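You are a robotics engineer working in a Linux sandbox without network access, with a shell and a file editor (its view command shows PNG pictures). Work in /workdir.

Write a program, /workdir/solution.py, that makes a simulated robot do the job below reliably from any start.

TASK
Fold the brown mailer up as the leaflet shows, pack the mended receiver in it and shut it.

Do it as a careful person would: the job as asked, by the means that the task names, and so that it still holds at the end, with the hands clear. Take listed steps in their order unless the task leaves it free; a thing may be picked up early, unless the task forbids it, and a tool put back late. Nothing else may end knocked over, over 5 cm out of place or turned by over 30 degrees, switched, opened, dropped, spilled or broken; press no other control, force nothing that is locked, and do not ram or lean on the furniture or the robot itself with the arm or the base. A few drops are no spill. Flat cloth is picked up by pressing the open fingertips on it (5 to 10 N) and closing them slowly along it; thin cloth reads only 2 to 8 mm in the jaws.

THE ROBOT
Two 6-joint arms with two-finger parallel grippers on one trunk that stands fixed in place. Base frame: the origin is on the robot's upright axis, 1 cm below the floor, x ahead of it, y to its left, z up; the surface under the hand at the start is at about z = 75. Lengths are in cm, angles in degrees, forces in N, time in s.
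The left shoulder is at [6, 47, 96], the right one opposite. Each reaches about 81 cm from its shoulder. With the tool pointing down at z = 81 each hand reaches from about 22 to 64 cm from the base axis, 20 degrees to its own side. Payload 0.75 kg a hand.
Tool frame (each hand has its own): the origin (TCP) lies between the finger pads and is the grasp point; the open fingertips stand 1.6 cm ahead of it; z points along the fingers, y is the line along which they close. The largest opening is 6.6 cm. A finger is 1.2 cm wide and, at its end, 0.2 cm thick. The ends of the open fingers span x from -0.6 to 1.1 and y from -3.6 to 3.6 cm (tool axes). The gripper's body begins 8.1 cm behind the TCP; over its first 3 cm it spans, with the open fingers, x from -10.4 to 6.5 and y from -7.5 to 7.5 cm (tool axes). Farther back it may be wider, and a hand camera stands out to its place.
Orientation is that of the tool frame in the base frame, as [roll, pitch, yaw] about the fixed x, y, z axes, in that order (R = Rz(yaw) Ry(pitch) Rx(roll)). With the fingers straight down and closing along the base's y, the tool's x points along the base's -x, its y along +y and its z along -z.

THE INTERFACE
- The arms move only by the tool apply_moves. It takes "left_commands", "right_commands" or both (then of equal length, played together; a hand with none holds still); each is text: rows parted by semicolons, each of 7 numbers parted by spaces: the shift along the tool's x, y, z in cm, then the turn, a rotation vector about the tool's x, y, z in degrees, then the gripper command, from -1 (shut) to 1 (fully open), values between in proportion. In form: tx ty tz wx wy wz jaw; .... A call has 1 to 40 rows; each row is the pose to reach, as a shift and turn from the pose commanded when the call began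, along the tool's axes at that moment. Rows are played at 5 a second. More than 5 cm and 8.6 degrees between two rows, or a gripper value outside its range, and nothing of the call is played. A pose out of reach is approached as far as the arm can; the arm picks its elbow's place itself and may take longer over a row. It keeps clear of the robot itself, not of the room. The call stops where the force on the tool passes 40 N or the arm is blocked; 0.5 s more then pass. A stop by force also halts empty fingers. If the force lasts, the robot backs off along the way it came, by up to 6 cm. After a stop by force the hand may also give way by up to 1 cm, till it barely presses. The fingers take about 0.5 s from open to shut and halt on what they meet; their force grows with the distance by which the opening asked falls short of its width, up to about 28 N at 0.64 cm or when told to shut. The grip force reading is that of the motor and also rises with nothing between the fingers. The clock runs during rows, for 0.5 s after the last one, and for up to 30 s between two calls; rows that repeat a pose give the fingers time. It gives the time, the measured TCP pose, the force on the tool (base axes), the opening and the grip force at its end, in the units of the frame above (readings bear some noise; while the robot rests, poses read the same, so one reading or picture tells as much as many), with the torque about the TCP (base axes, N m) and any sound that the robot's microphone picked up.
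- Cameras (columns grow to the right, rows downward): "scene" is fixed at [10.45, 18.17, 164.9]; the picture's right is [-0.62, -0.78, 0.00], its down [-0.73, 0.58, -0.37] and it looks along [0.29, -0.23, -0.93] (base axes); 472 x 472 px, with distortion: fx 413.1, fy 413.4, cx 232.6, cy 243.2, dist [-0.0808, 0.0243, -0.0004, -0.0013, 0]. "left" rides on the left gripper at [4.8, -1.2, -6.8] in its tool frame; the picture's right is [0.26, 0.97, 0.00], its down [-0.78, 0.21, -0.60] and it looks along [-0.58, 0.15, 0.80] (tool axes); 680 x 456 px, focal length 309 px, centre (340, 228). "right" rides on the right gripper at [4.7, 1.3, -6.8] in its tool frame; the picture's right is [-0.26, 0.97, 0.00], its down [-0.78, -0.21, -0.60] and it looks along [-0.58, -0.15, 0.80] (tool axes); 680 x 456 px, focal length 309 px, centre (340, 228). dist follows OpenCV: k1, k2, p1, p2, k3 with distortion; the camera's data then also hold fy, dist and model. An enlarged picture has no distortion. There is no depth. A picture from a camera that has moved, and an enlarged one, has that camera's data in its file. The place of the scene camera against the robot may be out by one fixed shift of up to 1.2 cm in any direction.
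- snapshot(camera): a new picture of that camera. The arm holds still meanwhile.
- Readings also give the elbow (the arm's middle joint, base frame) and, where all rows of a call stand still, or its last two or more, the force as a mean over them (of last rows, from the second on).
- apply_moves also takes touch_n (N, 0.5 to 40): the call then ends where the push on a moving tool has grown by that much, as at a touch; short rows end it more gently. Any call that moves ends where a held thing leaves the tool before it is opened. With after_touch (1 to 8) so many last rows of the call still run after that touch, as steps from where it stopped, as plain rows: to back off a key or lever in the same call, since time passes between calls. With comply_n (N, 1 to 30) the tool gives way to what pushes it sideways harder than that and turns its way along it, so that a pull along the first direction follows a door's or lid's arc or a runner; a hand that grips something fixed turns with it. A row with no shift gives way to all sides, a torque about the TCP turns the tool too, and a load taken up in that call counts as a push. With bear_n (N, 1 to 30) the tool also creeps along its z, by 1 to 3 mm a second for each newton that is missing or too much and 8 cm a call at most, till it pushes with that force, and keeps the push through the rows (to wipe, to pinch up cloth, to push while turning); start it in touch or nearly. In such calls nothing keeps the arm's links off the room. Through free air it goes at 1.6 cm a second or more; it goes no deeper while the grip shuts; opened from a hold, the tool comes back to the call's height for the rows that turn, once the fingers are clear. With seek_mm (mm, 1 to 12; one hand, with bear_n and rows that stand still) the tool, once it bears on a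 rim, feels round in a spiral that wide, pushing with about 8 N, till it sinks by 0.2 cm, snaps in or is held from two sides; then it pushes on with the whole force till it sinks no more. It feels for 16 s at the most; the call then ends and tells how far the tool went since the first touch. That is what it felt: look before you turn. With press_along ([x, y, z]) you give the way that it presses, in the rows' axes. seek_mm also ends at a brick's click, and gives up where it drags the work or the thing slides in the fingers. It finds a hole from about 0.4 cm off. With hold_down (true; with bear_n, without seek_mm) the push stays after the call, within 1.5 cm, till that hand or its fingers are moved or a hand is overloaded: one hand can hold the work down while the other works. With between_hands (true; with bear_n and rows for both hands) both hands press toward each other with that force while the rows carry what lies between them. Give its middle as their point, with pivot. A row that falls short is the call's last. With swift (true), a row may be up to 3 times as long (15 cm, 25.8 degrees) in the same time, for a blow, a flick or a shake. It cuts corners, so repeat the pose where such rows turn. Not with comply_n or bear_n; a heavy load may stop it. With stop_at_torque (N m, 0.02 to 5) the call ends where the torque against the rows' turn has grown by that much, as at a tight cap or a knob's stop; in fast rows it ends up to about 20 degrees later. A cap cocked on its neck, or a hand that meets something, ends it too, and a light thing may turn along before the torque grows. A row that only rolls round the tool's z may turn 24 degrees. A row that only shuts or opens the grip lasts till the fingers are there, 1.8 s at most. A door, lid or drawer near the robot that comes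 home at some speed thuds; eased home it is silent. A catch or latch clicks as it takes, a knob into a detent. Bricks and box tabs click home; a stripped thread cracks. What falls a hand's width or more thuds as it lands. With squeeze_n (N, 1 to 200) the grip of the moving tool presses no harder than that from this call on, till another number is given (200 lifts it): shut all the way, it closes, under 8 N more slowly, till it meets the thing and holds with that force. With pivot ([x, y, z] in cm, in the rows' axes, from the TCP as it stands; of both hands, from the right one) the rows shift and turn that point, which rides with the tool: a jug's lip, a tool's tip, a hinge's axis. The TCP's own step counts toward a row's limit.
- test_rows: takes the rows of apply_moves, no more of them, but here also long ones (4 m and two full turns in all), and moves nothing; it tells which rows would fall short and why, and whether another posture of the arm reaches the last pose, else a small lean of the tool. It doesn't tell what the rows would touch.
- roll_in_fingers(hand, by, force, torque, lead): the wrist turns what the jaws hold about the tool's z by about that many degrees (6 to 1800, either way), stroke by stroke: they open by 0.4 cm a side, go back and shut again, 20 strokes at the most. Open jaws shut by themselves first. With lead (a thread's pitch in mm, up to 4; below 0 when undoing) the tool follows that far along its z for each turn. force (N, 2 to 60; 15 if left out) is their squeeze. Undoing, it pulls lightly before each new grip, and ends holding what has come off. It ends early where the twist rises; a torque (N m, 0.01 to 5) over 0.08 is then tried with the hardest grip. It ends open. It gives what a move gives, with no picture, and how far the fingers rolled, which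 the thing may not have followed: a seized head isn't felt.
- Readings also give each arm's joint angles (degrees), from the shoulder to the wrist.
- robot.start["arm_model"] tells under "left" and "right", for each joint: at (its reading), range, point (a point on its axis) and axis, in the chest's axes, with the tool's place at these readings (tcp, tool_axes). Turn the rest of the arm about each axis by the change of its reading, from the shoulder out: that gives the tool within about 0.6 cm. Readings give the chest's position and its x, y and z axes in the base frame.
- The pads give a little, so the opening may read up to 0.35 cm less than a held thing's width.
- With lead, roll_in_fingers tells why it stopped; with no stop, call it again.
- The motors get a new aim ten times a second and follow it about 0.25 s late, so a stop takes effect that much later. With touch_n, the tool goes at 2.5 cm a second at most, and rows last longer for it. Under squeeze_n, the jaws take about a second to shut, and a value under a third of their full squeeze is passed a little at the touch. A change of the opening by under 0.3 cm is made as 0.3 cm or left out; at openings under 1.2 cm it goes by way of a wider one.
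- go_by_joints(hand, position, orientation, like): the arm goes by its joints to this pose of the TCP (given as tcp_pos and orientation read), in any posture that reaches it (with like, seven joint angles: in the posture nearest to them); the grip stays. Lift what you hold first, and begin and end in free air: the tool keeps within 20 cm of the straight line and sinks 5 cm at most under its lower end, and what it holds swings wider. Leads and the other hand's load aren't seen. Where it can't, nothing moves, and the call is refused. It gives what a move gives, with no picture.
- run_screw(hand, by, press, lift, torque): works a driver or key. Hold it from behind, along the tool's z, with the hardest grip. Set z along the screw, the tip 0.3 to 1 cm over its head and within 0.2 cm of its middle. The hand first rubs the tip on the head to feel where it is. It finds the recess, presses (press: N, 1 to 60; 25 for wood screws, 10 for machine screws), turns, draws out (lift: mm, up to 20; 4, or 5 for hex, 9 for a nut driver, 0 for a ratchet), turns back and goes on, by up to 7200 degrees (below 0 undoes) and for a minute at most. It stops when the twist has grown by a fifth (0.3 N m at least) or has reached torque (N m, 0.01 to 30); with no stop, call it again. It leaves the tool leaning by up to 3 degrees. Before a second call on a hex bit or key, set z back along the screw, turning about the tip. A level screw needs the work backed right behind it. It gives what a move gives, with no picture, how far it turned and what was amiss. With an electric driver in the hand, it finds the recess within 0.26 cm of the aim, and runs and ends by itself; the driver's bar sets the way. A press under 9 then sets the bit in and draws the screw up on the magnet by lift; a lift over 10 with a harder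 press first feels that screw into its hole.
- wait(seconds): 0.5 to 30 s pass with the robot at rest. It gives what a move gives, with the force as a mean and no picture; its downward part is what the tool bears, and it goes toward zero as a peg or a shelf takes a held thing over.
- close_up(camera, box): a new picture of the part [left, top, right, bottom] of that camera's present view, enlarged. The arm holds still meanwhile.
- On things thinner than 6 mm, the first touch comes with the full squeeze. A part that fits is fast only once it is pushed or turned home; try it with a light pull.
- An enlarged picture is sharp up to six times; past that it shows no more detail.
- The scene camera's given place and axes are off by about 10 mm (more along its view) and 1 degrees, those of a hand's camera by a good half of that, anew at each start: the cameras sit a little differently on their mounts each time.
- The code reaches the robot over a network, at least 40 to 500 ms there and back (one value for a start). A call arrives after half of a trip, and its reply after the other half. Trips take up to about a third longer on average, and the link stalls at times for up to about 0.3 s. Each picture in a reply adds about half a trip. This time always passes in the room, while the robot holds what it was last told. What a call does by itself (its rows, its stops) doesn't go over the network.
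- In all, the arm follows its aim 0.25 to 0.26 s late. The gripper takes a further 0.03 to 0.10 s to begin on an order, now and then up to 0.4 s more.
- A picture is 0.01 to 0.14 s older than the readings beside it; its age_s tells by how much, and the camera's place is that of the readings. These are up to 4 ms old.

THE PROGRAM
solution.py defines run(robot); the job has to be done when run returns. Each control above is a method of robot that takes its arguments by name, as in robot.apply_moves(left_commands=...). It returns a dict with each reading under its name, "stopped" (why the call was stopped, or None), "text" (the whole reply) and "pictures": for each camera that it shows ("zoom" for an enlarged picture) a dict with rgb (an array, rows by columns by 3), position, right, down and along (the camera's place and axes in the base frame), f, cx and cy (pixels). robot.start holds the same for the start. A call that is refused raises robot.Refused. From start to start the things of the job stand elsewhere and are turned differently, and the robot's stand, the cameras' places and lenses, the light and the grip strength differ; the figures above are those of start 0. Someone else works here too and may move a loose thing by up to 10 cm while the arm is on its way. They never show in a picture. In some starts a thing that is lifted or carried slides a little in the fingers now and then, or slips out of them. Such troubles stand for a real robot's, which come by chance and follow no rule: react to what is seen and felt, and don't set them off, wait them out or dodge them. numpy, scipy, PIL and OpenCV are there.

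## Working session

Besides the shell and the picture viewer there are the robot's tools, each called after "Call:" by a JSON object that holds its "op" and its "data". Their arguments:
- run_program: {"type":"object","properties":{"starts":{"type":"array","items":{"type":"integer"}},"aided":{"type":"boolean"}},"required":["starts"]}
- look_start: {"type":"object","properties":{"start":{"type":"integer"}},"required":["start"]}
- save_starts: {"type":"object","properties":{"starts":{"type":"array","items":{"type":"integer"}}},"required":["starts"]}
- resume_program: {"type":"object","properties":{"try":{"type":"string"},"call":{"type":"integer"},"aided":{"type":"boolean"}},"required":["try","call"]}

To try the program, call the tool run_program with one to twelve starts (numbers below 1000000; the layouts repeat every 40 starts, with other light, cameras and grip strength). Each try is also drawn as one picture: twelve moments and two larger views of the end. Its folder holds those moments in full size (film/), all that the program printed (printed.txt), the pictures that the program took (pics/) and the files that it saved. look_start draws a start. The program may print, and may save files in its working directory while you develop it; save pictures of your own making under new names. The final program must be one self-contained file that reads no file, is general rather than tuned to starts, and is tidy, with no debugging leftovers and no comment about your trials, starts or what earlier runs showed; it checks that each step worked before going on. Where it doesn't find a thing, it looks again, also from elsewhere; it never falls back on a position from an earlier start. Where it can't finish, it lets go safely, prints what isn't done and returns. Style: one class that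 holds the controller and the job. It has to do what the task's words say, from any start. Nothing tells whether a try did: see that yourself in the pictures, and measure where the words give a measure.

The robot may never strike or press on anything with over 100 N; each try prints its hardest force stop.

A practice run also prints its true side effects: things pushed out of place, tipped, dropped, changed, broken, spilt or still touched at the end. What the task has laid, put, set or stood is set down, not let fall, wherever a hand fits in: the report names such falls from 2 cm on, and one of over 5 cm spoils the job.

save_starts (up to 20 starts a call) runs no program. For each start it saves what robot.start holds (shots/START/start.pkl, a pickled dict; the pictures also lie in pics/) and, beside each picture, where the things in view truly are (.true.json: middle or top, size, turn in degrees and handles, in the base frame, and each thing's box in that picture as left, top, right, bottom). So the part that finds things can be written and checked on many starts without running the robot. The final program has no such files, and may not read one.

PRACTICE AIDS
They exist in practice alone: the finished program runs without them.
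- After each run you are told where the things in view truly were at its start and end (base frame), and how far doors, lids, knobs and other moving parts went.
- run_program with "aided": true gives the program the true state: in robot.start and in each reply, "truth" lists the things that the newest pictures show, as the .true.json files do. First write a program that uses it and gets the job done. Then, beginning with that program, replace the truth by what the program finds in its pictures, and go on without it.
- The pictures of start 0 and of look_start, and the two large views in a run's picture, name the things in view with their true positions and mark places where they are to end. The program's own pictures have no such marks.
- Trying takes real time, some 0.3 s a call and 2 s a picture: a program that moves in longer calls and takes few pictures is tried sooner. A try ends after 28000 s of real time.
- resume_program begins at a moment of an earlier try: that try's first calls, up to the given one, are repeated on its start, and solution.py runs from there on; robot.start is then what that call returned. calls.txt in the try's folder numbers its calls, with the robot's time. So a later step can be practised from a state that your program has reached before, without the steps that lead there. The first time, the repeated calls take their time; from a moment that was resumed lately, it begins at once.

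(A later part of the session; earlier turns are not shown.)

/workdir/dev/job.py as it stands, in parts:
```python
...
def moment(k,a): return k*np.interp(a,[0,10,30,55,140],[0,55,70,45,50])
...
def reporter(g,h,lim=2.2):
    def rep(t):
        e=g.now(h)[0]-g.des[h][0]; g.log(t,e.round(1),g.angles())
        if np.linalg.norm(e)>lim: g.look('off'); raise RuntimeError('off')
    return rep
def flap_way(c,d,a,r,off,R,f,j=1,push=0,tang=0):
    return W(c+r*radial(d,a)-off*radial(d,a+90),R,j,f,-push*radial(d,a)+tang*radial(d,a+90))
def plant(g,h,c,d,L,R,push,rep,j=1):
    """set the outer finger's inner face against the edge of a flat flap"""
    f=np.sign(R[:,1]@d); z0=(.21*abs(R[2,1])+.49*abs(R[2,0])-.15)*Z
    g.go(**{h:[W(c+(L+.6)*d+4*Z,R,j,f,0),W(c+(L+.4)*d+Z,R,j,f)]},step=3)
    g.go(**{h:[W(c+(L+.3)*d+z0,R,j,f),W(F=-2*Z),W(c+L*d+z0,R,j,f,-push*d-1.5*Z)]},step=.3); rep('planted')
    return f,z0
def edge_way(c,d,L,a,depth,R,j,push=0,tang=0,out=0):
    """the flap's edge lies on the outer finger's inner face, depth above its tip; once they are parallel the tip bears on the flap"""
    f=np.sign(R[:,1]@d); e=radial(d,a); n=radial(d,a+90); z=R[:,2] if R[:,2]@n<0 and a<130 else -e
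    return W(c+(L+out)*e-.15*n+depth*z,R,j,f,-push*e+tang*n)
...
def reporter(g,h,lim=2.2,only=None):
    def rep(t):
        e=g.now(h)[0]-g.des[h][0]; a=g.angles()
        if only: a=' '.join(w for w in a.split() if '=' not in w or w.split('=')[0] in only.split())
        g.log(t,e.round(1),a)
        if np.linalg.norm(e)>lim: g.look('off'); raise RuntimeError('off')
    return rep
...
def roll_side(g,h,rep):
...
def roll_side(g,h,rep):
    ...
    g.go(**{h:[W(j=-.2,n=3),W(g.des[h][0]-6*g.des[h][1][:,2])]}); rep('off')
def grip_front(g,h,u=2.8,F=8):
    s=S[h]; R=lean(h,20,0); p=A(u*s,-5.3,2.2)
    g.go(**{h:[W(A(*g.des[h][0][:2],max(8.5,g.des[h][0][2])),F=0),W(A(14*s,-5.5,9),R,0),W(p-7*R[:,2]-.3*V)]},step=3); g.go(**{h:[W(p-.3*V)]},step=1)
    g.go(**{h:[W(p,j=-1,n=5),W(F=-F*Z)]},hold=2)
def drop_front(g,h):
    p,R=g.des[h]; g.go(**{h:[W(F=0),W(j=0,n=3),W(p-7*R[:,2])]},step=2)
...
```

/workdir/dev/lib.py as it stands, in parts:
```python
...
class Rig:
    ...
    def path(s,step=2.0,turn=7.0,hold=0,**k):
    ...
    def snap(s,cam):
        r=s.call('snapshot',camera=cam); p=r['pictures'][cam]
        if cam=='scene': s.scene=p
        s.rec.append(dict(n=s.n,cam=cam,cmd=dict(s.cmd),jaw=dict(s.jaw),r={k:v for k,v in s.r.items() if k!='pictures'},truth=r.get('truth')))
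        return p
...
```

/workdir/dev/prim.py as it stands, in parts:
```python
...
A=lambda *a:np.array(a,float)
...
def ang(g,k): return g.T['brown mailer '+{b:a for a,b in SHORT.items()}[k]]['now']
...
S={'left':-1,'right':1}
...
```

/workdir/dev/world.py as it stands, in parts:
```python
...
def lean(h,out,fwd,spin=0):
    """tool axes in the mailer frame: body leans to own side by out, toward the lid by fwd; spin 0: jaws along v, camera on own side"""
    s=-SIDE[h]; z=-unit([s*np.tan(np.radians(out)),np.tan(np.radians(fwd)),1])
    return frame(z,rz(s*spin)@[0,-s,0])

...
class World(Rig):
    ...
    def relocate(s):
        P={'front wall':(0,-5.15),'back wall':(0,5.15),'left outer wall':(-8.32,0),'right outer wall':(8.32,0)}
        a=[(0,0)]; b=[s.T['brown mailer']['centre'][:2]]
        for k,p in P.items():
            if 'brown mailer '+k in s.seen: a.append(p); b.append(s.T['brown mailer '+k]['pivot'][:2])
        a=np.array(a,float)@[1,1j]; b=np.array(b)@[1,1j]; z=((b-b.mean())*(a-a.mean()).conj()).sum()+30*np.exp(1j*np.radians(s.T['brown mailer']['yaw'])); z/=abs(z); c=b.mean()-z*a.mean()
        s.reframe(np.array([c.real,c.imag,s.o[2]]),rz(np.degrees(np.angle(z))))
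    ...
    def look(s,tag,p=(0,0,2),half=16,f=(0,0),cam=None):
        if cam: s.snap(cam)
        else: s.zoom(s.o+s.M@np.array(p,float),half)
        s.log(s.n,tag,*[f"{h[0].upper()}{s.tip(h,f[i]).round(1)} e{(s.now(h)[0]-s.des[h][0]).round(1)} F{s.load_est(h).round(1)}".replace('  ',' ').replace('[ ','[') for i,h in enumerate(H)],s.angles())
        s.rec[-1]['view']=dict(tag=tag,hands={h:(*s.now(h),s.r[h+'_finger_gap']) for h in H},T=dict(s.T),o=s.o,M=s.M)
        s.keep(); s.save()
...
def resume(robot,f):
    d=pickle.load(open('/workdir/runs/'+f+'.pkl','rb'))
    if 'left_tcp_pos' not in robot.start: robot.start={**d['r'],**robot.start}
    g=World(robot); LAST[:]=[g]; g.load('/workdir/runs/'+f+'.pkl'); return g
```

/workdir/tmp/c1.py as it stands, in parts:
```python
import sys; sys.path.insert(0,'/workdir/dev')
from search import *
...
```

Call:
{"op": "resume_program", "data": {"try": "070_start21", "call": 106, "aided": true}}

```text
start 21: the program ran to its end; ended at 273 s after 11 calls; force stops 0; side effects: post box front is still touched; post box left inner is still touched; picture: runs/071_start21/film.png
truly, at the start (base frame, cm): brown mailer middle [37.2, 6.4, 74.3], turned -95.0 degrees; mended receiver middle [53.9, -18.9, 75.3], turned -1.0 degrees; brown mailer inside top [37.6, 6.4, 74.4], turned -95.0 degrees; brown mailer left front ear middle [30.4, 17.2, 74.3], turned to -0.0 degrees (shut 90.0, open 0.0); brown mailer left outer wall middle [38.1, 17.4, 74.3], turned to -0.0 degrees (shut 90.0, open 0.0); brown mailer front wall middle [29.4, 7.1, 74.3], turned to 0.0 degrees (shut 90.0, open 0.0); brown mailer left wall top middle [38.4, 20.3, 74.3], turned to -0.0 degrees (shut 90.0, open 0.0); brown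 mailer left inner wall middle [38.6, 23.2, 74.3], turned to -0.0 degrees (shut 90.0, open 0.0); brown mailer left back ear middle [45.7, 15.9, 74.3], turned to 0.0 degrees (shut 90.0, open 0.0); brown mailer back wall middle [45.0, 5.7, 74.3], turned to -0.0 degrees (shut 90.0, open 0.0); brown mailer right front ear middle [28.7, -3.1, 74.3], turned to -0.0 degrees (shut 90.0, open 0.0); brown mailer right outer wall middle [36.3, -4.6, 74.3], turned to -0.0 degrees (shut 90.0, open 0.0); brown mailer right inner wall middle [35.8, -10.4, 74.3], turned to -0.0 degrees (shut 90.0, open 0.0); brown mailer right wall top middle [36.0, -7.5, 74.3], turned to -0.0 degrees (shut 90.0, open 0.0); brown mailer left lid wing middle [53.4, 14.2, 74.3], turned to 0.0 degrees (shut 90.0, open 0.0); brown mailer right back ear middle [44.0, -4.4, 74.3], turned to 0.0 degrees (shut 90.0, open 0.0)
truly, at the end (base frame, cm): brown mailer middle [39.1, 1.2, 74.3], turned -92.0 degrees; mended receiver middle [53.9, -18.9, 75.3], turned -1.0 degrees; brown mailer inside top [39.5, 1.2, 74.4], turned -92.0 degrees; brown mailer front wall middle [34.0, 1.4, 76.9], turned to 89.9 degrees (shut 90.0, open 0.0); brown mailer left inner wall middle [39.5, 17.7, 76.1], turned to 12.6 degrees (shut 90.0, open 0.0); brown mailer left wall top middle [39.5, 15.2, 74.8], turned to 13.1 degrees (shut 90.0, open 0.0); brown mailer right front ear middle [33.6, -8.8, 76.8], turned to -1.1 degrees (shut 90.0, open 0.0); brown mailer left outer wall middle [39.4, 12.2, 74.5], turned to 4.1 degrees (shut 90.0, open 0.0); brown mailer left front ear middle [36.4, 9.5, 76.8], turned to 84.7 degrees (shut 90.0, open 0.0); brown mailer right outer wall middle [38.8, -9.8, 74.3], turned to 0.4 degrees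 (shut 90.0, open 0.0); brown mailer left back ear middle [42.4, 9.6, 76.9], turned to 78.0 degrees (shut 90.0, open 0.0); brown mailer back wall middle [44.4, 1.1, 76.9], turned to 87.4 degrees (shut 90.0, open 0.0); brown mailer left lid wing middle [44.1, 10.1, 84.6], turned to 20.3 degrees (shut 90.0, open 0.0); brown mailer lid middle [44.5, 1.1, 84.6], turned to 2.4 degrees (shut 90.0, open 0.0); brown mailer right back ear middle [44.5, -9.1, 76.8], turned to -11.4 degrees (shut 90.0, open 0.0); brown mailer right lid wing middle [44.3, -8.0, 84.6], turned to 0.1 degrees (shut 90.0, open 0.0)
truly, parts that move: brown mailer left front ear turns from 90 (shut) to 0 (open) degrees: -0 at the start, -1.1 to 165.2 on the way, 84.7 at the end; brown mailer left outer wall turns from 90 (shut) to 0 (open) degrees: -0 at the start, -0 to 4.1 on the way, 4.1 at the end; brown mailer front wall turns from 90 (shut) to 0 (open) degrees: 0 at the start, 0 to 92.2 on the way, 89.9 at the end; brown mailer left wall top turns from 90 (shut) to 0 (open) degrees: -0 at the start, -0 to 13.1 on the way, 13.1 at the end; brown mailer left inner wall turns from 90 (shut) to 0 (open) degrees: -0 at the start, -0 to 12.6 on the way, 12.6 at the end; brown mailer left back ear turns from 90 (shut) to 0 (open) degrees: 0 at the start, -11.4 to 153.1 on the way, 78 at the end; brown mailer back wall turns from 90 (shut) to 0 (open) degrees: -0 at the start, -0 to 92.8 on the way, 87.4 at the end; brown mailer right front ear turns from 90 (shut) to 0 (open) degrees: -0 at the start, -1.1 to -0 on the way, -1.1 at the end
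```

```bash
cd /workdir && N=2 ./show 2 680
```

```text
runs/071_start21
planted [0.1 -0.2 -0.1] | [39.0, 1.3, 74.3] -91.0 t0
111 planted L[-19.3 -2.5 -0.1] e[0.1 -0.2 -0.1] F[3.6 -0.8 2.3] R[2.6 -5.2 2.2] e[0.1 -0.1 -0. ] F[-3.9 -0.1 -5.6] FW=90 BW=88 lfe=85 lbe=78 rbe=-11 LID=2 | [39.0, 1.3, 74.3] -91.0 t0
(2, array([3.5, -0.9, 8. ])) [0.1 -0.1 -0.1] LO=2 | [39.1, 1.3, 74.3] -91.0 t0
(4, array([3.2, -1.4, 8.1])) [0.1 -0. -0.2] LO=3 | [39.1, 1.3, 74.3] -91.0 t0
(7, array([3.9, -0.9, 6. ])) [0.1 -0. -0.1] LO=3 LT=4 LI=4 | [39.1, 1.3, 74.3] -91.0 t0
(10, array([3.4, -1.2, 9.4])) [0.2 0. -0.1] LO=3 LT=7 LI=7 | [39.1, 1.2, 74.3] -92.0 t0
(15, array([2.6, -1.5, 9.3])) [0.4 0.1 0.2] LO=4 LT=13 LI=13 | [39.1, 1.2, 74.3] -92.0 t0
```

```bash
cd /workdir && cat >> dev/job.py <<'EOF'
def dig(g,h,c,d,L,R0,M,top,rep,j=-.2):
    """R0: upright tool with the jaws along d"""
    tilt=lambda a:rv(np.cross(d,Z),-10+.7*a)@R0; push=max(6,1.7*M/L)
    plant(g,h,c,d,L,tilt(0),push,rep,j)
    g.go(**{h:[edge_way(c,d,L,a,0,tilt(a),j,push,M/L*np.interp(a,[0,10,30,55],[0,.8,1,.6])) for a in np.linspace(0,top,6)[1:]]},step=.25,turn=3); rep('first')
    g.go(**{h:[edge_way(c,d,L,top/2,0,tilt(top/2),j,1.5),edge_way(c,d,L,top/3,0,tilt(top/3),j,0,0,.9)]},step=.5); rep('dug')
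def crack_side(g,h,rep):
    s=S[h]; d=s*U; dig(g,h,A(13.8*s,-2.3,.15),d,5.53,lean(h,0,0,-90),13,52,rep)
    c=A(8.32*s,-2.3,.15); R=lean(h,58,0,-90); f=np.sign(R[:,1]@d)
    w=lambda a,r=7.4,k=0:flap_way(c,d,a,r,-.25,R,f,1,0,k*moment(.2,a)/r)
    g.go(**{h:w(3,12.3)}); g.go(**{h:[w(0,11.8),w(0,7.8)]},step=.6); rep('in')
    for a in (15,30,50,70,90): g.go(**{h:w(a,k=1)},step=.6,hold=0); rep(a)
    g.go(**{h:[w(70),w(50),w(32),w(28,13.5)]},step=1.5); rep('down')
EOF
sed -i 's/def grip_front(g,h,u=2.8,F=8):/def grip_front(g,h,u=3.2,F=8):/; s/R=lean(h,20,0); p=A(u\*s,-5.3,2.2)/R=lean(h,30,0); p=A(u*s,-5.3,2.4)/' dev/job.py
cat > solution.py <<'EOF'
import sys; sys.path.insert(0,'/workdir/dev')
from job import *
@guarded
def run(robot):
    g=resume(robot,'070_start21/state106'); h='left'; o='right'; rep=reporter(g,h,only='FW BW lfe lbe LO LT LI'); g.snap('left'); g.relocate()
    drop_front(g,o); grip_front(g,o); g.look('held'); g.relocate()
    g.go(left=W(A(-22,-3,10),lean(h,10,0,-90)))
    crack_side(g,h,rep); g.look('cracked'); g.relocate(); assert ang(g,'LO')>20
    roll_side(g,h,rep); g.go(left=W(A(-20,0,12))); g.look('done')
EOF
```

```text
(no output)
```

Call:
{"op": "resume_program", "data": {"try": "070_start21", "call": 106, "aided": true}}

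```text
start 21: the program ran to its end; ended at 335 s after 39 calls; force stops 0; side effects: post box front is still touched; picture: runs/072_start21/film.png
truly, at the start (base frame, cm): brown mailer middle [37.2, 6.4, 74.3], turned -95.0 degrees; mended receiver middle [53.9, -18.9, 75.3], turned -1.0 degrees; brown mailer inside top [37.6, 6.4, 74.4], turned -95.0 degrees; brown mailer left front ear middle [30.4, 17.2, 74.3], turned to -0.0 degrees (shut 90.0, open 0.0); brown mailer left outer wall middle [38.1, 17.4, 74.3], turned to -0.0 degrees (shut 90.0, open 0.0); brown mailer front wall middle [29.4, 7.1, 74.3], turned to 0.0 degrees (shut 90.0, open 0.0); brown mailer left wall top middle [38.4, 20.3, 74.3], turned to -0.0 degrees (shut 90.0, open 0.0); brown mailer left inner wall middle [38.6, 23.2, 74.3], turned to -0.0 degrees (shut 90.0, open 0.0); brown mailer left back ear middle [45.7, 15.9, 74.3], turned to 0.0 degrees (shut 90.0, open 0.0); brown mailer back wall middle [45.0, 5.7, 74.3], turned to -0.0 degrees (shut 90.0, open 0.0); brown mailer right front ear middle [28.7, -3.1, 74.3], turned to -0.0 degrees (shut 90.0, open 0.0); brown mailer right outer wall middle [36.3, -4.6, 74.3], turned to -0.0 degrees (shut 90.0, open 0.0); brown mailer right inner wall middle [35.8, -10.4, 74.3], turned to -0.0 degrees (shut 90.0, open 0.0); brown mailer right wall top middle [36.0, -7.5, 74.3], turned to -0.0 degrees (shut 90.0, open 0.0); brown mailer left lid wing middle [53.4, 14.2, 74.3], turned to 0.0 degrees (shut 90.0, open 0.0); brown mailer right back ear middle [44.0, -4.4, 74.3], turned to 0.0 degrees (shut 90.0, open 0.0)
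truly, at the end (base frame, cm): brown mailer middle [38.8, 1.4, 74.3], turned -91.0 degrees; mended receiver middle [53.9, -18.9, 75.3], turned -1.0 degrees; brown mailer inside top [39.2, 1.4, 74.4], turned -91.0 degrees; brown mailer front wall middle [33.7, 1.5, 76.9], turned to 90.2 degrees (shut 90.0, open 0.0); brown mailer right front ear middle [33.4, -8.7, 76.8], turned to -1.1 degrees (shut 90.0, open 0.0); brown mailer right outer wall middle [38.6, -9.6, 74.3], turned to 0.4 degrees (shut 90.0, open 0.0); brown mailer back wall middle [44.4, 1.3, 76.9], turned to 79.7 degrees (shut 90.0, open 0.0); brown mailer right wall top middle [38.5, -12.6, 74.3], turned to -0.2 degrees (shut 90.0, open 0.0); brown mailer left wall top middle [39.1, 13.1, 78.8], turned to 28.3 degrees (shut 90.0, open 0.0); brown mailer left front ear middle [36.1, 9.6, 76.8], turned to 86.5 degrees (shut 90.0, open 0.0); brown mailer right back ear middle [44.6, -8.9, 76.7], turned to -11.4 degrees (shut 90.0, open 0.0); brown mailer left inner wall middle [39.0, 10.8, 80.3], turned to 72.7 degrees (shut 90.0, open 0.0); brown mailer left lid wing middle [45.0, 10.2, 84.6], turned to 25.5 degrees (shut 90.0, open 0.0); brown mailer lid middle [45.7, 1.3, 84.4], turned to 1.6 degrees (shut 90.0, open 0.0); brown mailer right inner wall middle [38.5, -15.5, 74.3], turned to 0.2 degrees (shut 90.0, open 0.0); brown mailer right lid wing middle [45.5, -7.8, 84.5], turned to 0.1 degrees (shut 90.0, open 0.0)
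truly, parts that move: brown mailer left front ear turns from 90 (shut) to 0 (open) degrees: -0 at the start, -0 to 90.5 on the way, 86.5 at the end; brown mailer left outer wall turns from 90 (shut) to 0 (open) degrees: -0 at the start, -0 to 90.6 on the way, 52 at the end; brown mailer front wall turns from 90 (shut) to 0 (open) degrees: 0 at the start, 0 to 90.2 on the way, 90.2 at the end; brown mailer left wall top turns from 90 (shut) to 0 (open) degrees: -0 at the start, -0 to 56.5 on the way, 28.3 at the end; brown mailer left inner wall turns from 90 (shut) to 0 (open) degrees: -0 at the start, -0 to 131.1 on the way, 72.7 at the end; brown mailer left back ear turns from 90 (shut) to 0 (open) degrees: 0 at the start, 0 to 90.1 on the way, 78.5 at the end; brown mailer back wall turns from 90 (shut) to 0 (open) degrees: -0 at the start, -0 to 87.5 on the way, 79.7 at the end; brown mailer right front ear turns from 90 (shut) to 0 (open) degrees: -0 at the start, -1.1 to -0 on the way, -1.1 at the end
```

```bash
cd /workdir && ./show 3 450
```

```text
runs/072_start21
113 held L[-16.9 7.6 9.2] e[0.1 -0.1 0.1] F[-1.1 -1.3 -0.9] R[3.2 -5.4 2.4] e[0. -0.1 0. ] F[-2. 1.2 -17.2] FW=89 BW=86 lfe=85 lbe=78 rbe=-11 LID=2 lw=20 | [38.8, 1.6, 74.3] -91.0 t0
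planted [0.2 -0.2 -0.1] FW=90 BW=86 lfe=85 lbe=78 | [38.8, 1.6, 74.3] -91.0 t0
first [0.5 0.2 -0.1] FW=90 BW=85 lfe=85 lbe=78 LT=12 LI=44 | [38.9, 1.4, 74.3] -92.0 t0
dug [-0. 0. 0.1] FW=90 BW=86 lfe=85 lbe=78 LI=19 | [38.8, 1.4, 74.3] -91.0 t0
in [-0.1 -0.1 0. ] FW=90 BW=86 lfe=85 lbe=78 LO=2 LI=19 | [38.8, 1.4, 74.3] -91.0 t0
15 [-0.1 -0.1 0. ] FW=90 BW=86 lfe=85 lbe=78 LO=13 LT=4 LI=23 | [38.8, 1.4, 74.3] -91.0 t0
30 [0.2 -0.2 0.3] FW=90 BW=86 lfe=85 lbe=78 LO=29 LT=6 LI=27 | [38.8, 1.4, 74.3] -91.0 t0
50 [0.1 -0.2 0.1] FW=90 BW=84 lfe=86 lbe=80 LO=46 LT=6 LI=27 | [38.8, 1.4, 74.3] -91.0 t0
70 [0.1 -0.4 0.1] FW=90 BW=80 lfe=88 lbe=83 LO=66 LT=5 LI=24 | [38.8, 1.4, 74.3] -91.0 t0
90 [0.2 -0.3 0. ] FW=90 BW=80 lfe=89 lbe=88 LO=86 LT=5 LI=24 | [38.8, 1.4, 74.3] -91.0 t0
down [0.1 -0.1 0.2] FW=90 BW=80 lfe=85 LO=40 LI=20 | [38.8, 1.4, 74.3] -91.0 t0
127 cracked L[-18.3 -2.4 9.7] e[0.1 -0.1 0.2] F[0.5 1. 0.1] R[3.6 -5.2 2.4] e[0.1 -0.1 0. ] F[-2. 1.1 -12.6] FW=90 BW=80 lfe=85 rbe=-11 LO=40 LI=20 LID=2 lw=26 | [38.8, 1.4, 74.3] -91.0 t0
behind [0.2 -0.1 -0. ] FW=90 BW=80 lfe=85 lbe=78 LO=40 LI=20 | [38.8, 1.4, 74.3] -91.0 t0
up [0.1 -0.2 -0.1] FW=90 BW=79 lfe=89 lbe=87 LO=81 LT=4 LI=25 | [38.8, 1.4, 74.3] -91.0 t0
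120 [0.3 -0.2 0. ] FW=90 BW=79 lfe=90 lbe=90 LO=90 LT=7 LI=30 | [38.8, 1.4, 74.3] -91.0 t0
145 [0.1 -0.2 -0. ] FW=90 BW=79 lfe=90 lbe=90 LO=90 LT=14 LI=45 | [38.8, 1.4, 74.3] -91.0 t0
165 [0.1 -0.2 -0.1] FW=90 BW=79 lfe=90 lbe=90 LO=90 LT=16 LI=64 | [38.8, 1.4, 74.3] -91.0 t0
(180, 5.14, 0.9) [-0.2 -0.2 -0.2] FW=90 BW=79 lfe=89 lbe=89 LO=88 LT=16 LI=87 | [38.8, 1.4, 74.3] -91.0 t0
(195, 4.55, 0.8) [-0. -0.1 -0.1] FW=90 BW=79 lfe=90 lbe=90 LO=90 LT=13 LI=99 | [38.8, 1.4, 74.3] -91.0 t0
135 b L[-6.6 -2.1 3.5] e[-0. -0.1 -0.1] F[0.2 0.1 -8.6] R[3.4 -5.2 2.4] e[0.1 -0.1 0. ] F[-2.4 1.3 -13.3] FW=90 BW=79 lfe=90 lbe=90 rbe=-11 LO=90 LT=13 LI=99 LID=2 lw=26 | [38.8, 1.4, 74.3] -91.0 t0
(210, 3.79, 0.3) [-0. -0. 0.1] FW=90 BW=79 lfe=90 lbe=90 LO=90 LT=13 LI=112 | [38.8, 1.4, 74.3] -91.0 t0
(225, 3.16, 0.8) [0. 0.1 0.2] FW=90 BW=79 lfe=90 lbe=90 LO=90 LT=12 LI=125 | [38.8, 1.4, 74.3] -92.0 t0
(240, 2.46, 2.6) [0.2 0.2 0.2] FW=90 BW=79 lfe=90 lbe=90 LO=90 LT=18 LI=131 | [38.9, 1.3, 74.3] -92.0 t0
139 b L[-7. -1.8 2.8] e[0.2 0.2 0.2] F[1.2 0.8 -5.8] R[3.5 -5.2 2.4] e[0.2 -0.1 0. ] F[-2.5 1.2 -13.3] FW=90 BW=79 lfe=90 lbe=90 rbe=-11 LO=90 LT=18 LI=131 LID=2 lw=26 | [38.9, 1.3, 74.3] -92.0 t0
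(255, 1.85, 4.7) [0.3 0.2 0.2] FW=90 BW=79 lfe=90 lbe=90 LO=90 LT=34 LI=127 | [38.9, 1.3, 74.3] -92.0 t0
(270, 1.22, 11.1) [0.3 0.1 0.2] FW=90 BW=80 lfe=90 lbe=90 LO=90 LT=46 LI=125 | [38.8, 1.4, 74.3] -91.0 t0
(270, 0.83, 20.1) [0.2 0.1 0.2] FW=90 BW=80 lfe=90 lbe=90 LO=91 LT=56 LI=122 | [38.9, 1.4, 74.3] -92.0 t0
 clearance 143 0.1 left rail/dummy
off [-0.1 -0.1 -0.1] FW=90 BW=80 lfe=86 lbe=78 LO=52 LT=28 LI=73 | [38.8, 1.4, 74.3] -91.0 t0
145 done L[-20. -0.1 11.9] e[-0. -0.1 -0.1] F[-0.3 -0.2 2.3] R[3.5 -5.2 2.4] e[0.1 -0.1 -0. ] F[-2.6 1.3 -13.9] FW=90 BW=80 lfe=86 rbe=-11 LT=28 LI=73 LID=2 lw=26 | [38.8, 1.4, 74.3] -91.0 t0
```

```bash
cd /workdir; wc -l dev/*.py; cat dev/lib.py; cat dev/world.py
```

```text
   25 dev/ana.py
   71 dev/box.py
   29 dev/draw.py
  207 dev/job.py
   29 dev/kin.py
   92 dev/lib.py
  131 dev/prim.py
   22 dev/search.py
   80 dev/vis.py
  121 dev/world.py
  807 total
import numpy as np, json, pickle, cv2, time
from scipy.spatial.transform import Rotation as Rot, Slerp
H=('left','right')
def unit(v): v=np.asarray(v,float); return v/np.linalg.norm(v)
def rz(a): return Rot.from_euler('z',a,degrees=True).as_matrix()
def rv(axis,a): return Rot.from_rotvec(unit(axis)*np.radians(a)).as_matrix()
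DOWN=np.diag([-1.,1,-1])
def frame(z,y):
    z=unit(z); y=np.asarray(y,float); y=unit(y-z*(y@z)); return np.column_stack([np.cross(y,z),y,z])
def project(pic,P):
    d=np.atleast_2d(P)-pic['position']
    z=d@pic['along']; x=d@pic['right']/z; y=d@pic['down']/z
    if 'dist' in pic:
        k1,k2,p1,p2,k3=pic['dist']; r=x*x+y*y; s=1+k1*r+k2*r*r+k3*r**3
        x,y=x*s+2*p1*x*y+p2*(r+2*x*x), y*s+p1*(r+2*y*y)+2*p2*x*y
    return np.column_stack([pic['f']*x+pic['cx'],pic.get('fy',pic['f'])*y+pic['cy']])
SHORT={'front wall':'FW','back wall':'BW','left front ear':'lfe','right front ear':'rfe','left back ear':'lbe','right back ear':'rbe','left outer wall':'LO','left wall top':'LT','left inner wall':'LI','right outer wall':'RO','right wall top':'RT','right inner wall':'RI','lid':'LID','left lid wing':'lw','right lid wing':'rw','tuck flap':'tk'}
class Rig:
    def __init__(s,robot):
        s.robot=robot; s.r=robot.start; s.logf=open('log.txt','w'); s.n=0; s.rec=[]
        s.cmd={h:s.meas(h) for h in H}; s.jaw={h:float(np.clip(s.r[h+'_finger_gap']/3.3-1,-1,1)) for h in H}
        s.T={}; s.note(s.r); s.scene=s.r.get('pictures',{}).get('scene')
    def log(s,*a): print(*a,file=s.logf,flush=True)
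    def note(s,r):
        s.seen=set()
        for t in r.get('truth') or []: s.T[t['name']]=t; s.seen.add(t['name'])
    def call(s,name,**k):
        r=getattr(s.robot,name)(**k); s.n+=1; s.note(r)
        if 'left_tcp_pos' in r: s.r=r
        return r
    def meas(s,h): return np.array(s.r[h+'_tcp_pos']),Rot.from_euler('xyz',s.r[h+'_orientation'],degrees=True).as_matrix()
    def force(s,h): return np.array(s.r.get(h+'_mean force',s.r[h+'_contact_force']))
    def angles(s):
        m=s.T.get('brown mailer',{})
        return ' '.join(f"{v}={s.T['brown mailer '+k]['now']:.0f}" for k,v in SHORT.items() if 'brown mailer '+k in s.seen and abs(s.T['brown mailer '+k]['now'])>=1.5)+f" | {m.get('centre')} {m.get('yaw')} t{m.get('tilt')}"+('' if 'brown mailer' in s.seen else '(old)')
    def play(s,rows,**k):
        """rows: {hand:[(p,R,jaw)]} equal length"""
        n=len(next(iter(rows.values())))
        for i in range(0,n,40):
            a={}
            for h,L in rows.items():
                p0,R0=s.cmd[h]
                a[h+'_commands']=';'.join(' '.join(f'{v:.4f}' for v in [*(R0.T@(p-p0)),*Rot.from_matrix(R0.T@R).as_rotvec(degrees=True),j]) for p,R,j in L[i:i+40])
            r=s.call('apply_moves',**a,**k)
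            extra=[l for l in r['text'].split('\n') if not l.startswith(('clock','left_','right_','chest','left joints','right joints','stops so far','stopped in'))]
            if extra or r['stopped']: s.log('  !!',s.n,(r['stopped'] or '')[:100],extra)
            for h,L in rows.items():
                p,R,j=L[i:i+40][-1]; s.jaw[h]=j
                s.cmd[h]=s.meas(h) if r['stopped'] else (np.array(p,float),R)
            s.rec.append(dict(n=s.n,cmd=dict(s.cmd),jaw=dict(s.jaw),r={k:v for k,v in r.items() if k!='pictures'}))
            if r['stopped']: s.save(); raise RuntimeError('stopped')
            if any('out of reach' in l for l in extra): s.save(); raise RuntimeError('short')
        return r
    def path(s,step=2.0,turn=7.0,hold=0,**k):
        ways={h:k.pop(h) for h in H if h in k}
        ways={h:[w] if isinstance(w,tuple) else w for h,w in ways.items()}
        rows={h:[] for h in ways}; cur={h:(*s.cmd[h],s.jaw[h]) for h in ways}
        for i in range(max(len(w) for w in ways.values())):
            tg={}; n=1
            for h,w in ways.items():
                t=list(w[min(i,len(w)-1)])+[None]*2
                tg[h]=tuple(cur[h][j] if t[j] is None else np.asarray(t[j],float) for j in range(3))
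                n=max(n,int(np.ceil(np.linalg.norm(tg[h][0]-cur[h][0])/step-1e-6)),int(np.ceil(np.degrees(Rot.from_matrix(cur[h][1].T@tg[h][1]).magnitude())/turn-1e-6)))
            for h in ways:
                w=Rot.from_matrix(cur[h][1].T@tg[h][1]).as_rotvec()
                for j in range(1,n+1):
                    f=j/n; rows[h].append((cur[h][0]*(1-f)+tg[h][0]*f,cur[h][1]@Rot.from_rotvec(w*f).as_matrix(),float(np.clip(cur[h][2]*(1-f)+tg[h][2]*f,-1,1))))
            cur=tg
        for h in rows: rows[h]+=[rows[h][-1]]*hold
        return s.play(rows,**k)
    def sync(s,h,p,R):
        r=s.call('go_by_joints',hand=h,position=[float(v) for v in p],orientation=[float(v) for v in Rot.from_matrix(R).as_euler('xyz',degrees=True)]); s.cmd[h]=(np.array(p,float),R); return r
    def snap(s,cam):
        r=s.call('snapshot',camera=cam); p=r['pictures'][cam]
        if cam=='scene': s.scene=p
        s.rec.append(dict(n=s.n,cam=cam,cmd=dict(s.cmd),jaw=dict(s.jaw),r={k:v for k,v in s.r.items() if k!='pictures'},truth=r.get('truth')))
        return p
    def zoom(s,P,half):
        if s.scene is None: s.snap('scene')
        c=project(s.scene,P)[0]; w=half*s.scene['f']/((np.array(P)-s.scene['position'])@s.scene['along']); w=min(w,235)
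        c=np.clip(c,w,471-w)
        r=s.call('close_up',camera='scene',box=[int(c[0]-w),int(c[1]-w),int(c[0]+w),int(c[1]+w)])
        s.rec.append(dict(n=s.n,cam='zoom',cmd=dict(s.cmd),jaw=dict(s.jaw),r={k:v for k,v in s.r.items() if k!='pictures'},truth=r.get('truth')))
        return r['pictures']['zoom']
    def truth_frame(s):
        m=s.T['brown mailer']; c=np.array(m['centre']); y=m['yaw']
        a=s.T.get('brown mailer left outer wall'); b=s.T.get('brown mailer right outer wall')
        if a and b:
            d=np.array(b['pivot'])-a['pivot']; y2=np.degrees(np.arctan2(d[1],d[0]))
            if abs(y2-y)<1: y=(y+y2)/2
        return c-[0,0,0.15],rz(y)
    def save(s): pickle.dump(s.rec,open('rec.pkl','wb'))
from lib import *
from kin import *
from vis import *
import box
np.set_printoptions(precision=2,suppress=True,linewidth=200)
CAM=lambda m:np.column_stack([m['right'],m['down'],m['along']])
def calibrate(h,shots,o,M,log=print):
    mx=fit_mount(h,[p['rgb'] for p,_ in shots])[0]; mc=moved(nominal_cam(h),mx); D=[]
    for p,r in shots:
        t=np.array(r[h+'_tcp_pos']); R=Rot.from_euler('xyz',r[h+'_orientation'],degrees=True).as_matrix(); q=q6(r,h)
        p=dict(p,position=t+R@mc['position'],**{k:R@mc[k] for k in('right','down','along')})
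        f=fit_cam(p,o,M,t)
        if f is None or f[1]<100 or f[2]>.4: continue
        m=moved(p,f[0],t); D.append((q,t,R,m['position'],CAM(m),jac(h,q),grav(h,q)))
    def f(x):
        out=[]
        for q,t,R,mp,mR,J,g in D:
            t2,R2=apply(x,t,R,J,g)
            out+=[*(t2+R2@mc['position']-mp)/.06,*Rot.from_matrix(R2@CAM(mc)@mR.T).as_rotvec(degrees=True)/.15]
        return np.r_[out,x/np.r_[[1.]*6,[.15]*3,[.5]*3,[.3]*6]]
    x=least_squares(f,np.zeros(18)).x
    log(h,len(D),x,(f(x)[:-18].reshape(-1,6)*np.r_[[.06]*3,[.15]*3]).std(0))
    return x,mc
def apply(x,t,R,J,g):
    d=J@np.radians(x[:6]+x[12:18]*g); Rt=Rot.from_rotvec(d[3:]).as_matrix()@R
    return t+d[:3]+Rt@x[6:9],Rt@Rot.from_rotvec(x[9:12],degrees=True).as_matrix()
def lean(h,out,fwd,spin=0):
    """tool axes in the mailer frame: body leans to own side by out, toward the lid by fwd; spin 0: jaws along v, camera on own side"""
    s=-SIDE[h]; z=-unit([s*np.tan(np.radians(out)),np.tan(np.radians(fwd)),1])
    return frame(z,rz(s*spin)@[0,-s,0])

TIP=np.array([.28,0,1.6])
SAG=np.array([0,.16,.12,.7,.7,0]); W0=np.array([.15,.3,.25,.17,.2,.17]); W1=np.array([0,.08,.09,0,0,0])
COMP=np.degrees(1/np.array([43,265,227,78,37,10.4]))
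def W(p=None,R=None,j=None,f=0,F=None,n=None): return dict(p=p,R=R,j=j,f=f,F=F,n=n)
class World(Rig):
    """poses are fingertip poses in the mailer frame"""
    def setup(s,cal,o=None,M=None):
        s.cal=cal; s.o,s.M=s.truth_frame() if o is None else (o,M); s.des={}; s.F={h:np.zeros(3) for h in H}; s.sg={}; s.qd={}
        for h in H:
            s.sync(h,[38,30*SIDE[h],95],rz(-90)@lean(h,20,0)); s.des[h]=s.now(h); s.sg[h]=np.zeros(6); s.qd[h]=q6(s.r,h)
    def true(s,h,t,R):
        q=ik(h,t,R)
        if q is None: raise RuntimeError(f'{h} cannot reach {t}')
        return apply(s.cal[h][0],t,R,jac(h,q),grav(h,q))
    def read(s,h,t,R):
        a,A=t,R
        for _ in range(2): b,B=s.true(h,a,A); a=a+t-b; A=R@B.T@A
        return a,A
    def now(s,h):
        t,R=s.true(h,*s.meas(h)); return s.M.T@(t+R@TIP-s.o),s.M.T@R
    def tip(s,h,f=0):
        p,R=s.now(h); return p+R[:,1]*f*s.r[h+'_finger_gap']/2
    def go(s,step=1.5,turn=6.,hold=1,**k):
        """waypoint: dict(p,R,j,f,F,n)"""
        ways={h:k.pop(h) for h in H if h in k}
        ways={h:[w] if isinstance(w,dict) else w for h,w in ways.items()}
        still=None
        if len(ways)==1:
            (h,w),=ways.items(); o=H[h=='left']
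            if s.F[o][2]<-5 and getattr(s,'brace',1): still=o; ways[o]=[W(F=None if t['F'] is None else np.r_[-.8*(t['F']*np.ones(3))[:2],s.F[o][2]]) for t in w]
        rows={h:[] for h in ways}; cur={h:(*s.des[h],s.jaw[h],s.F[h]) for h in ways}
        for i in range(max(len(w) for w in ways.values())):
            tg={}; n=1
            for h,w in ways.items():
                t=w[min(i,len(w)-1)]
                p,R,j,F=(cur[h][j] if t.get(c) is None else np.asarray(t[c],float) for j,c in enumerate('pRjF'))
                if t.get('f'): p=p-R[:,1]*t['f']*(j+1)*1.65
                tg[h]=(p,R,j,F*np.ones(3))
                n=max(n,t.get('n') or 1,int(np.ceil(np.linalg.norm(p-cur[h][0])/step-1e-6)),int(np.ceil(np.degrees(Rot.from_matrix(cur[h][1].T@R).magnitude())/turn-1e-6)),int(np.ceil(np.linalg.norm(F-cur[h][3])/3)),int(np.ceil(abs(j-cur[h][2])/.5)))
            far=max(np.linalg.norm(tg[h][0]-cur[h][0]) for h in ways)/n
            for h in ways:
                w=Rot.from_matrix(cur[h][1].T@tg[h][1]).as_rotvec()
                for j in [*range(1,n),*([n-.45,n-.2,n-.07] if far>.9 and i==max(len(w) for w in ways.values())-1 else []),n]:
                    f=j/n; m=lambda i:cur[h][i]*(1-f)+tg[h][i]*f
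                    rows[h].append((m(0),cur[h][1]@Rot.from_rotvec(w*f).as_matrix(),float(np.clip(m(2),-1,1)),m(3)))
            cur=tg
        out={}; N=len(next(iter(rows.values())))
        c=min(box.clearance({h:(*rows[h][i][:2],(rows[h][i][2]+1)*3.3) if h in rows else (*s.des[h],(s.jaw[h]+1)*3.3) for h in H},s.o,s.M) for i in range(N-1,-1,-4))
        if c[0]<.6: s.log('  clearance',s.n+1,round(c[0],1),c[1])
        if c[0]<-.1 and 'leaflet' not in c[1]: raise RuntimeError('clash')
        for h in rows:
            out[h]=[]; warned=False
            for p,R,j,F in rows[h]+[rows[h][-1]]*hold:
                Rw=s.M@R; q=ik(h,*s.read(h,s.o+s.M@p-Rw@TIP,Rw)); g=grav(h,q); Fw=s.M@F/100
                if (q[4]<8 or abs(q[5])>170) and not warned: s.log('  wrist',h,p,q); warned=True
                tq=COMP*(jac(h,q).T@np.r_[Fw,np.cross(Rw@TIP,Fw)])
                s.sg[h]=np.clip(s.sg[h]+(h!=still)*(q+tq-s.qd[h])/.05,-1,1); s.qd[h]=q+tq
                out[h].append((*fk(h,q-SAG*g+s.sg[h]*(W0+W1*abs(g))+tq),j))
            s.des[h]=cur[h][:2]; s.F[h]=cur[h][3]
        return s.play(out,**k)
    def reframe(s,o,M):
        for h in H: s.des[h]=(M.T@(s.o+s.M@s.des[h][0]-o),M.T@s.M@s.des[h][1]); s.F[h]=M.T@s.M@s.F[h]
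        s.o,s.M=o,M
    def relocate(s):
        P={'front wall':(0,-5.15),'back wall':(0,5.15),'left outer wall':(-8.32,0),'right outer wall':(8.32,0)}
        a=[(0,0)]; b=[s.T['brown mailer']['centre'][:2]]
        for k,p in P.items():
            if 'brown mailer '+k in s.seen: a.append(p); b.append(s.T['brown mailer '+k]['pivot'][:2])
        a=np.array(a,float)@[1,1j]; b=np.array(b)@[1,1j]; z=((b-b.mean())*(a-a.mean()).conj()).sum()+30*np.exp(1j*np.radians(s.T['brown mailer']['yaw'])); z/=abs(z); c=b.mean()-z*a.mean()
        s.reframe(np.array([c.real,c.imag,s.o[2]]),rz(np.degrees(np.angle(z))))
    def load_est(s,h):
        """force the tip exerts, from the joints' deflection"""
        q=ik(h,*s.meas(h)); g=grav(h,q); e=ik(h,*s.cmd[h])+SAG*g-q; J=jac(h,q); w=W0+W1*abs(g)
        A=COMP[:,None]*(J[:3].T+np.cross(J[3:].T,s.meas(h)[1]@TIP))/100
        return s.M.T@np.linalg.lstsq(A/w[:,None],e/w-s.sg[h],rcond=None)[0]
    def look(s,tag,p=(0,0,2),half=16,f=(0,0),cam=None):
        if cam: s.snap(cam)
        else: s.zoom(s.o+s.M@np.array(p,float),half)
        s.log(s.n,tag,*[f"{h[0].upper()}{s.tip(h,f[i]).round(1)} e{(s.now(h)[0]-s.des[h][0]).round(1)} F{s.load_est(h).round(1)}".replace('  ',' ').replace('[ ','[') for i,h in enumerate(H)],s.angles())
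        s.rec[-1]['view']=dict(tag=tag,hands={h:(*s.now(h),s.r[h+'_finger_gap']) for h in H},T=dict(s.T),o=s.o,M=s.M)
        s.keep(); s.save()
    def keep(s):
        pickle.dump({k:getattr(s,k) for k in('cmd','jaw','cal','o','M','n','T','des','sg','qd','r','F')},open(f'state{s.n}.pkl','wb'))
    def load(s,f):
        for k,v in pickle.load(open(f,'rb')).items(): setattr(s,k,v)
LAST=[]
def resume(robot,f):
    d=pickle.load(open('/workdir/runs/'+f+'.pkl','rb'))
    if 'left_tcp_pos' not in robot.start: robot.start={**d['r'],**robot.start}
    g=World(robot); LAST[:]=[g]; g.load('/workdir/runs/'+f+'.pkl'); return g
```

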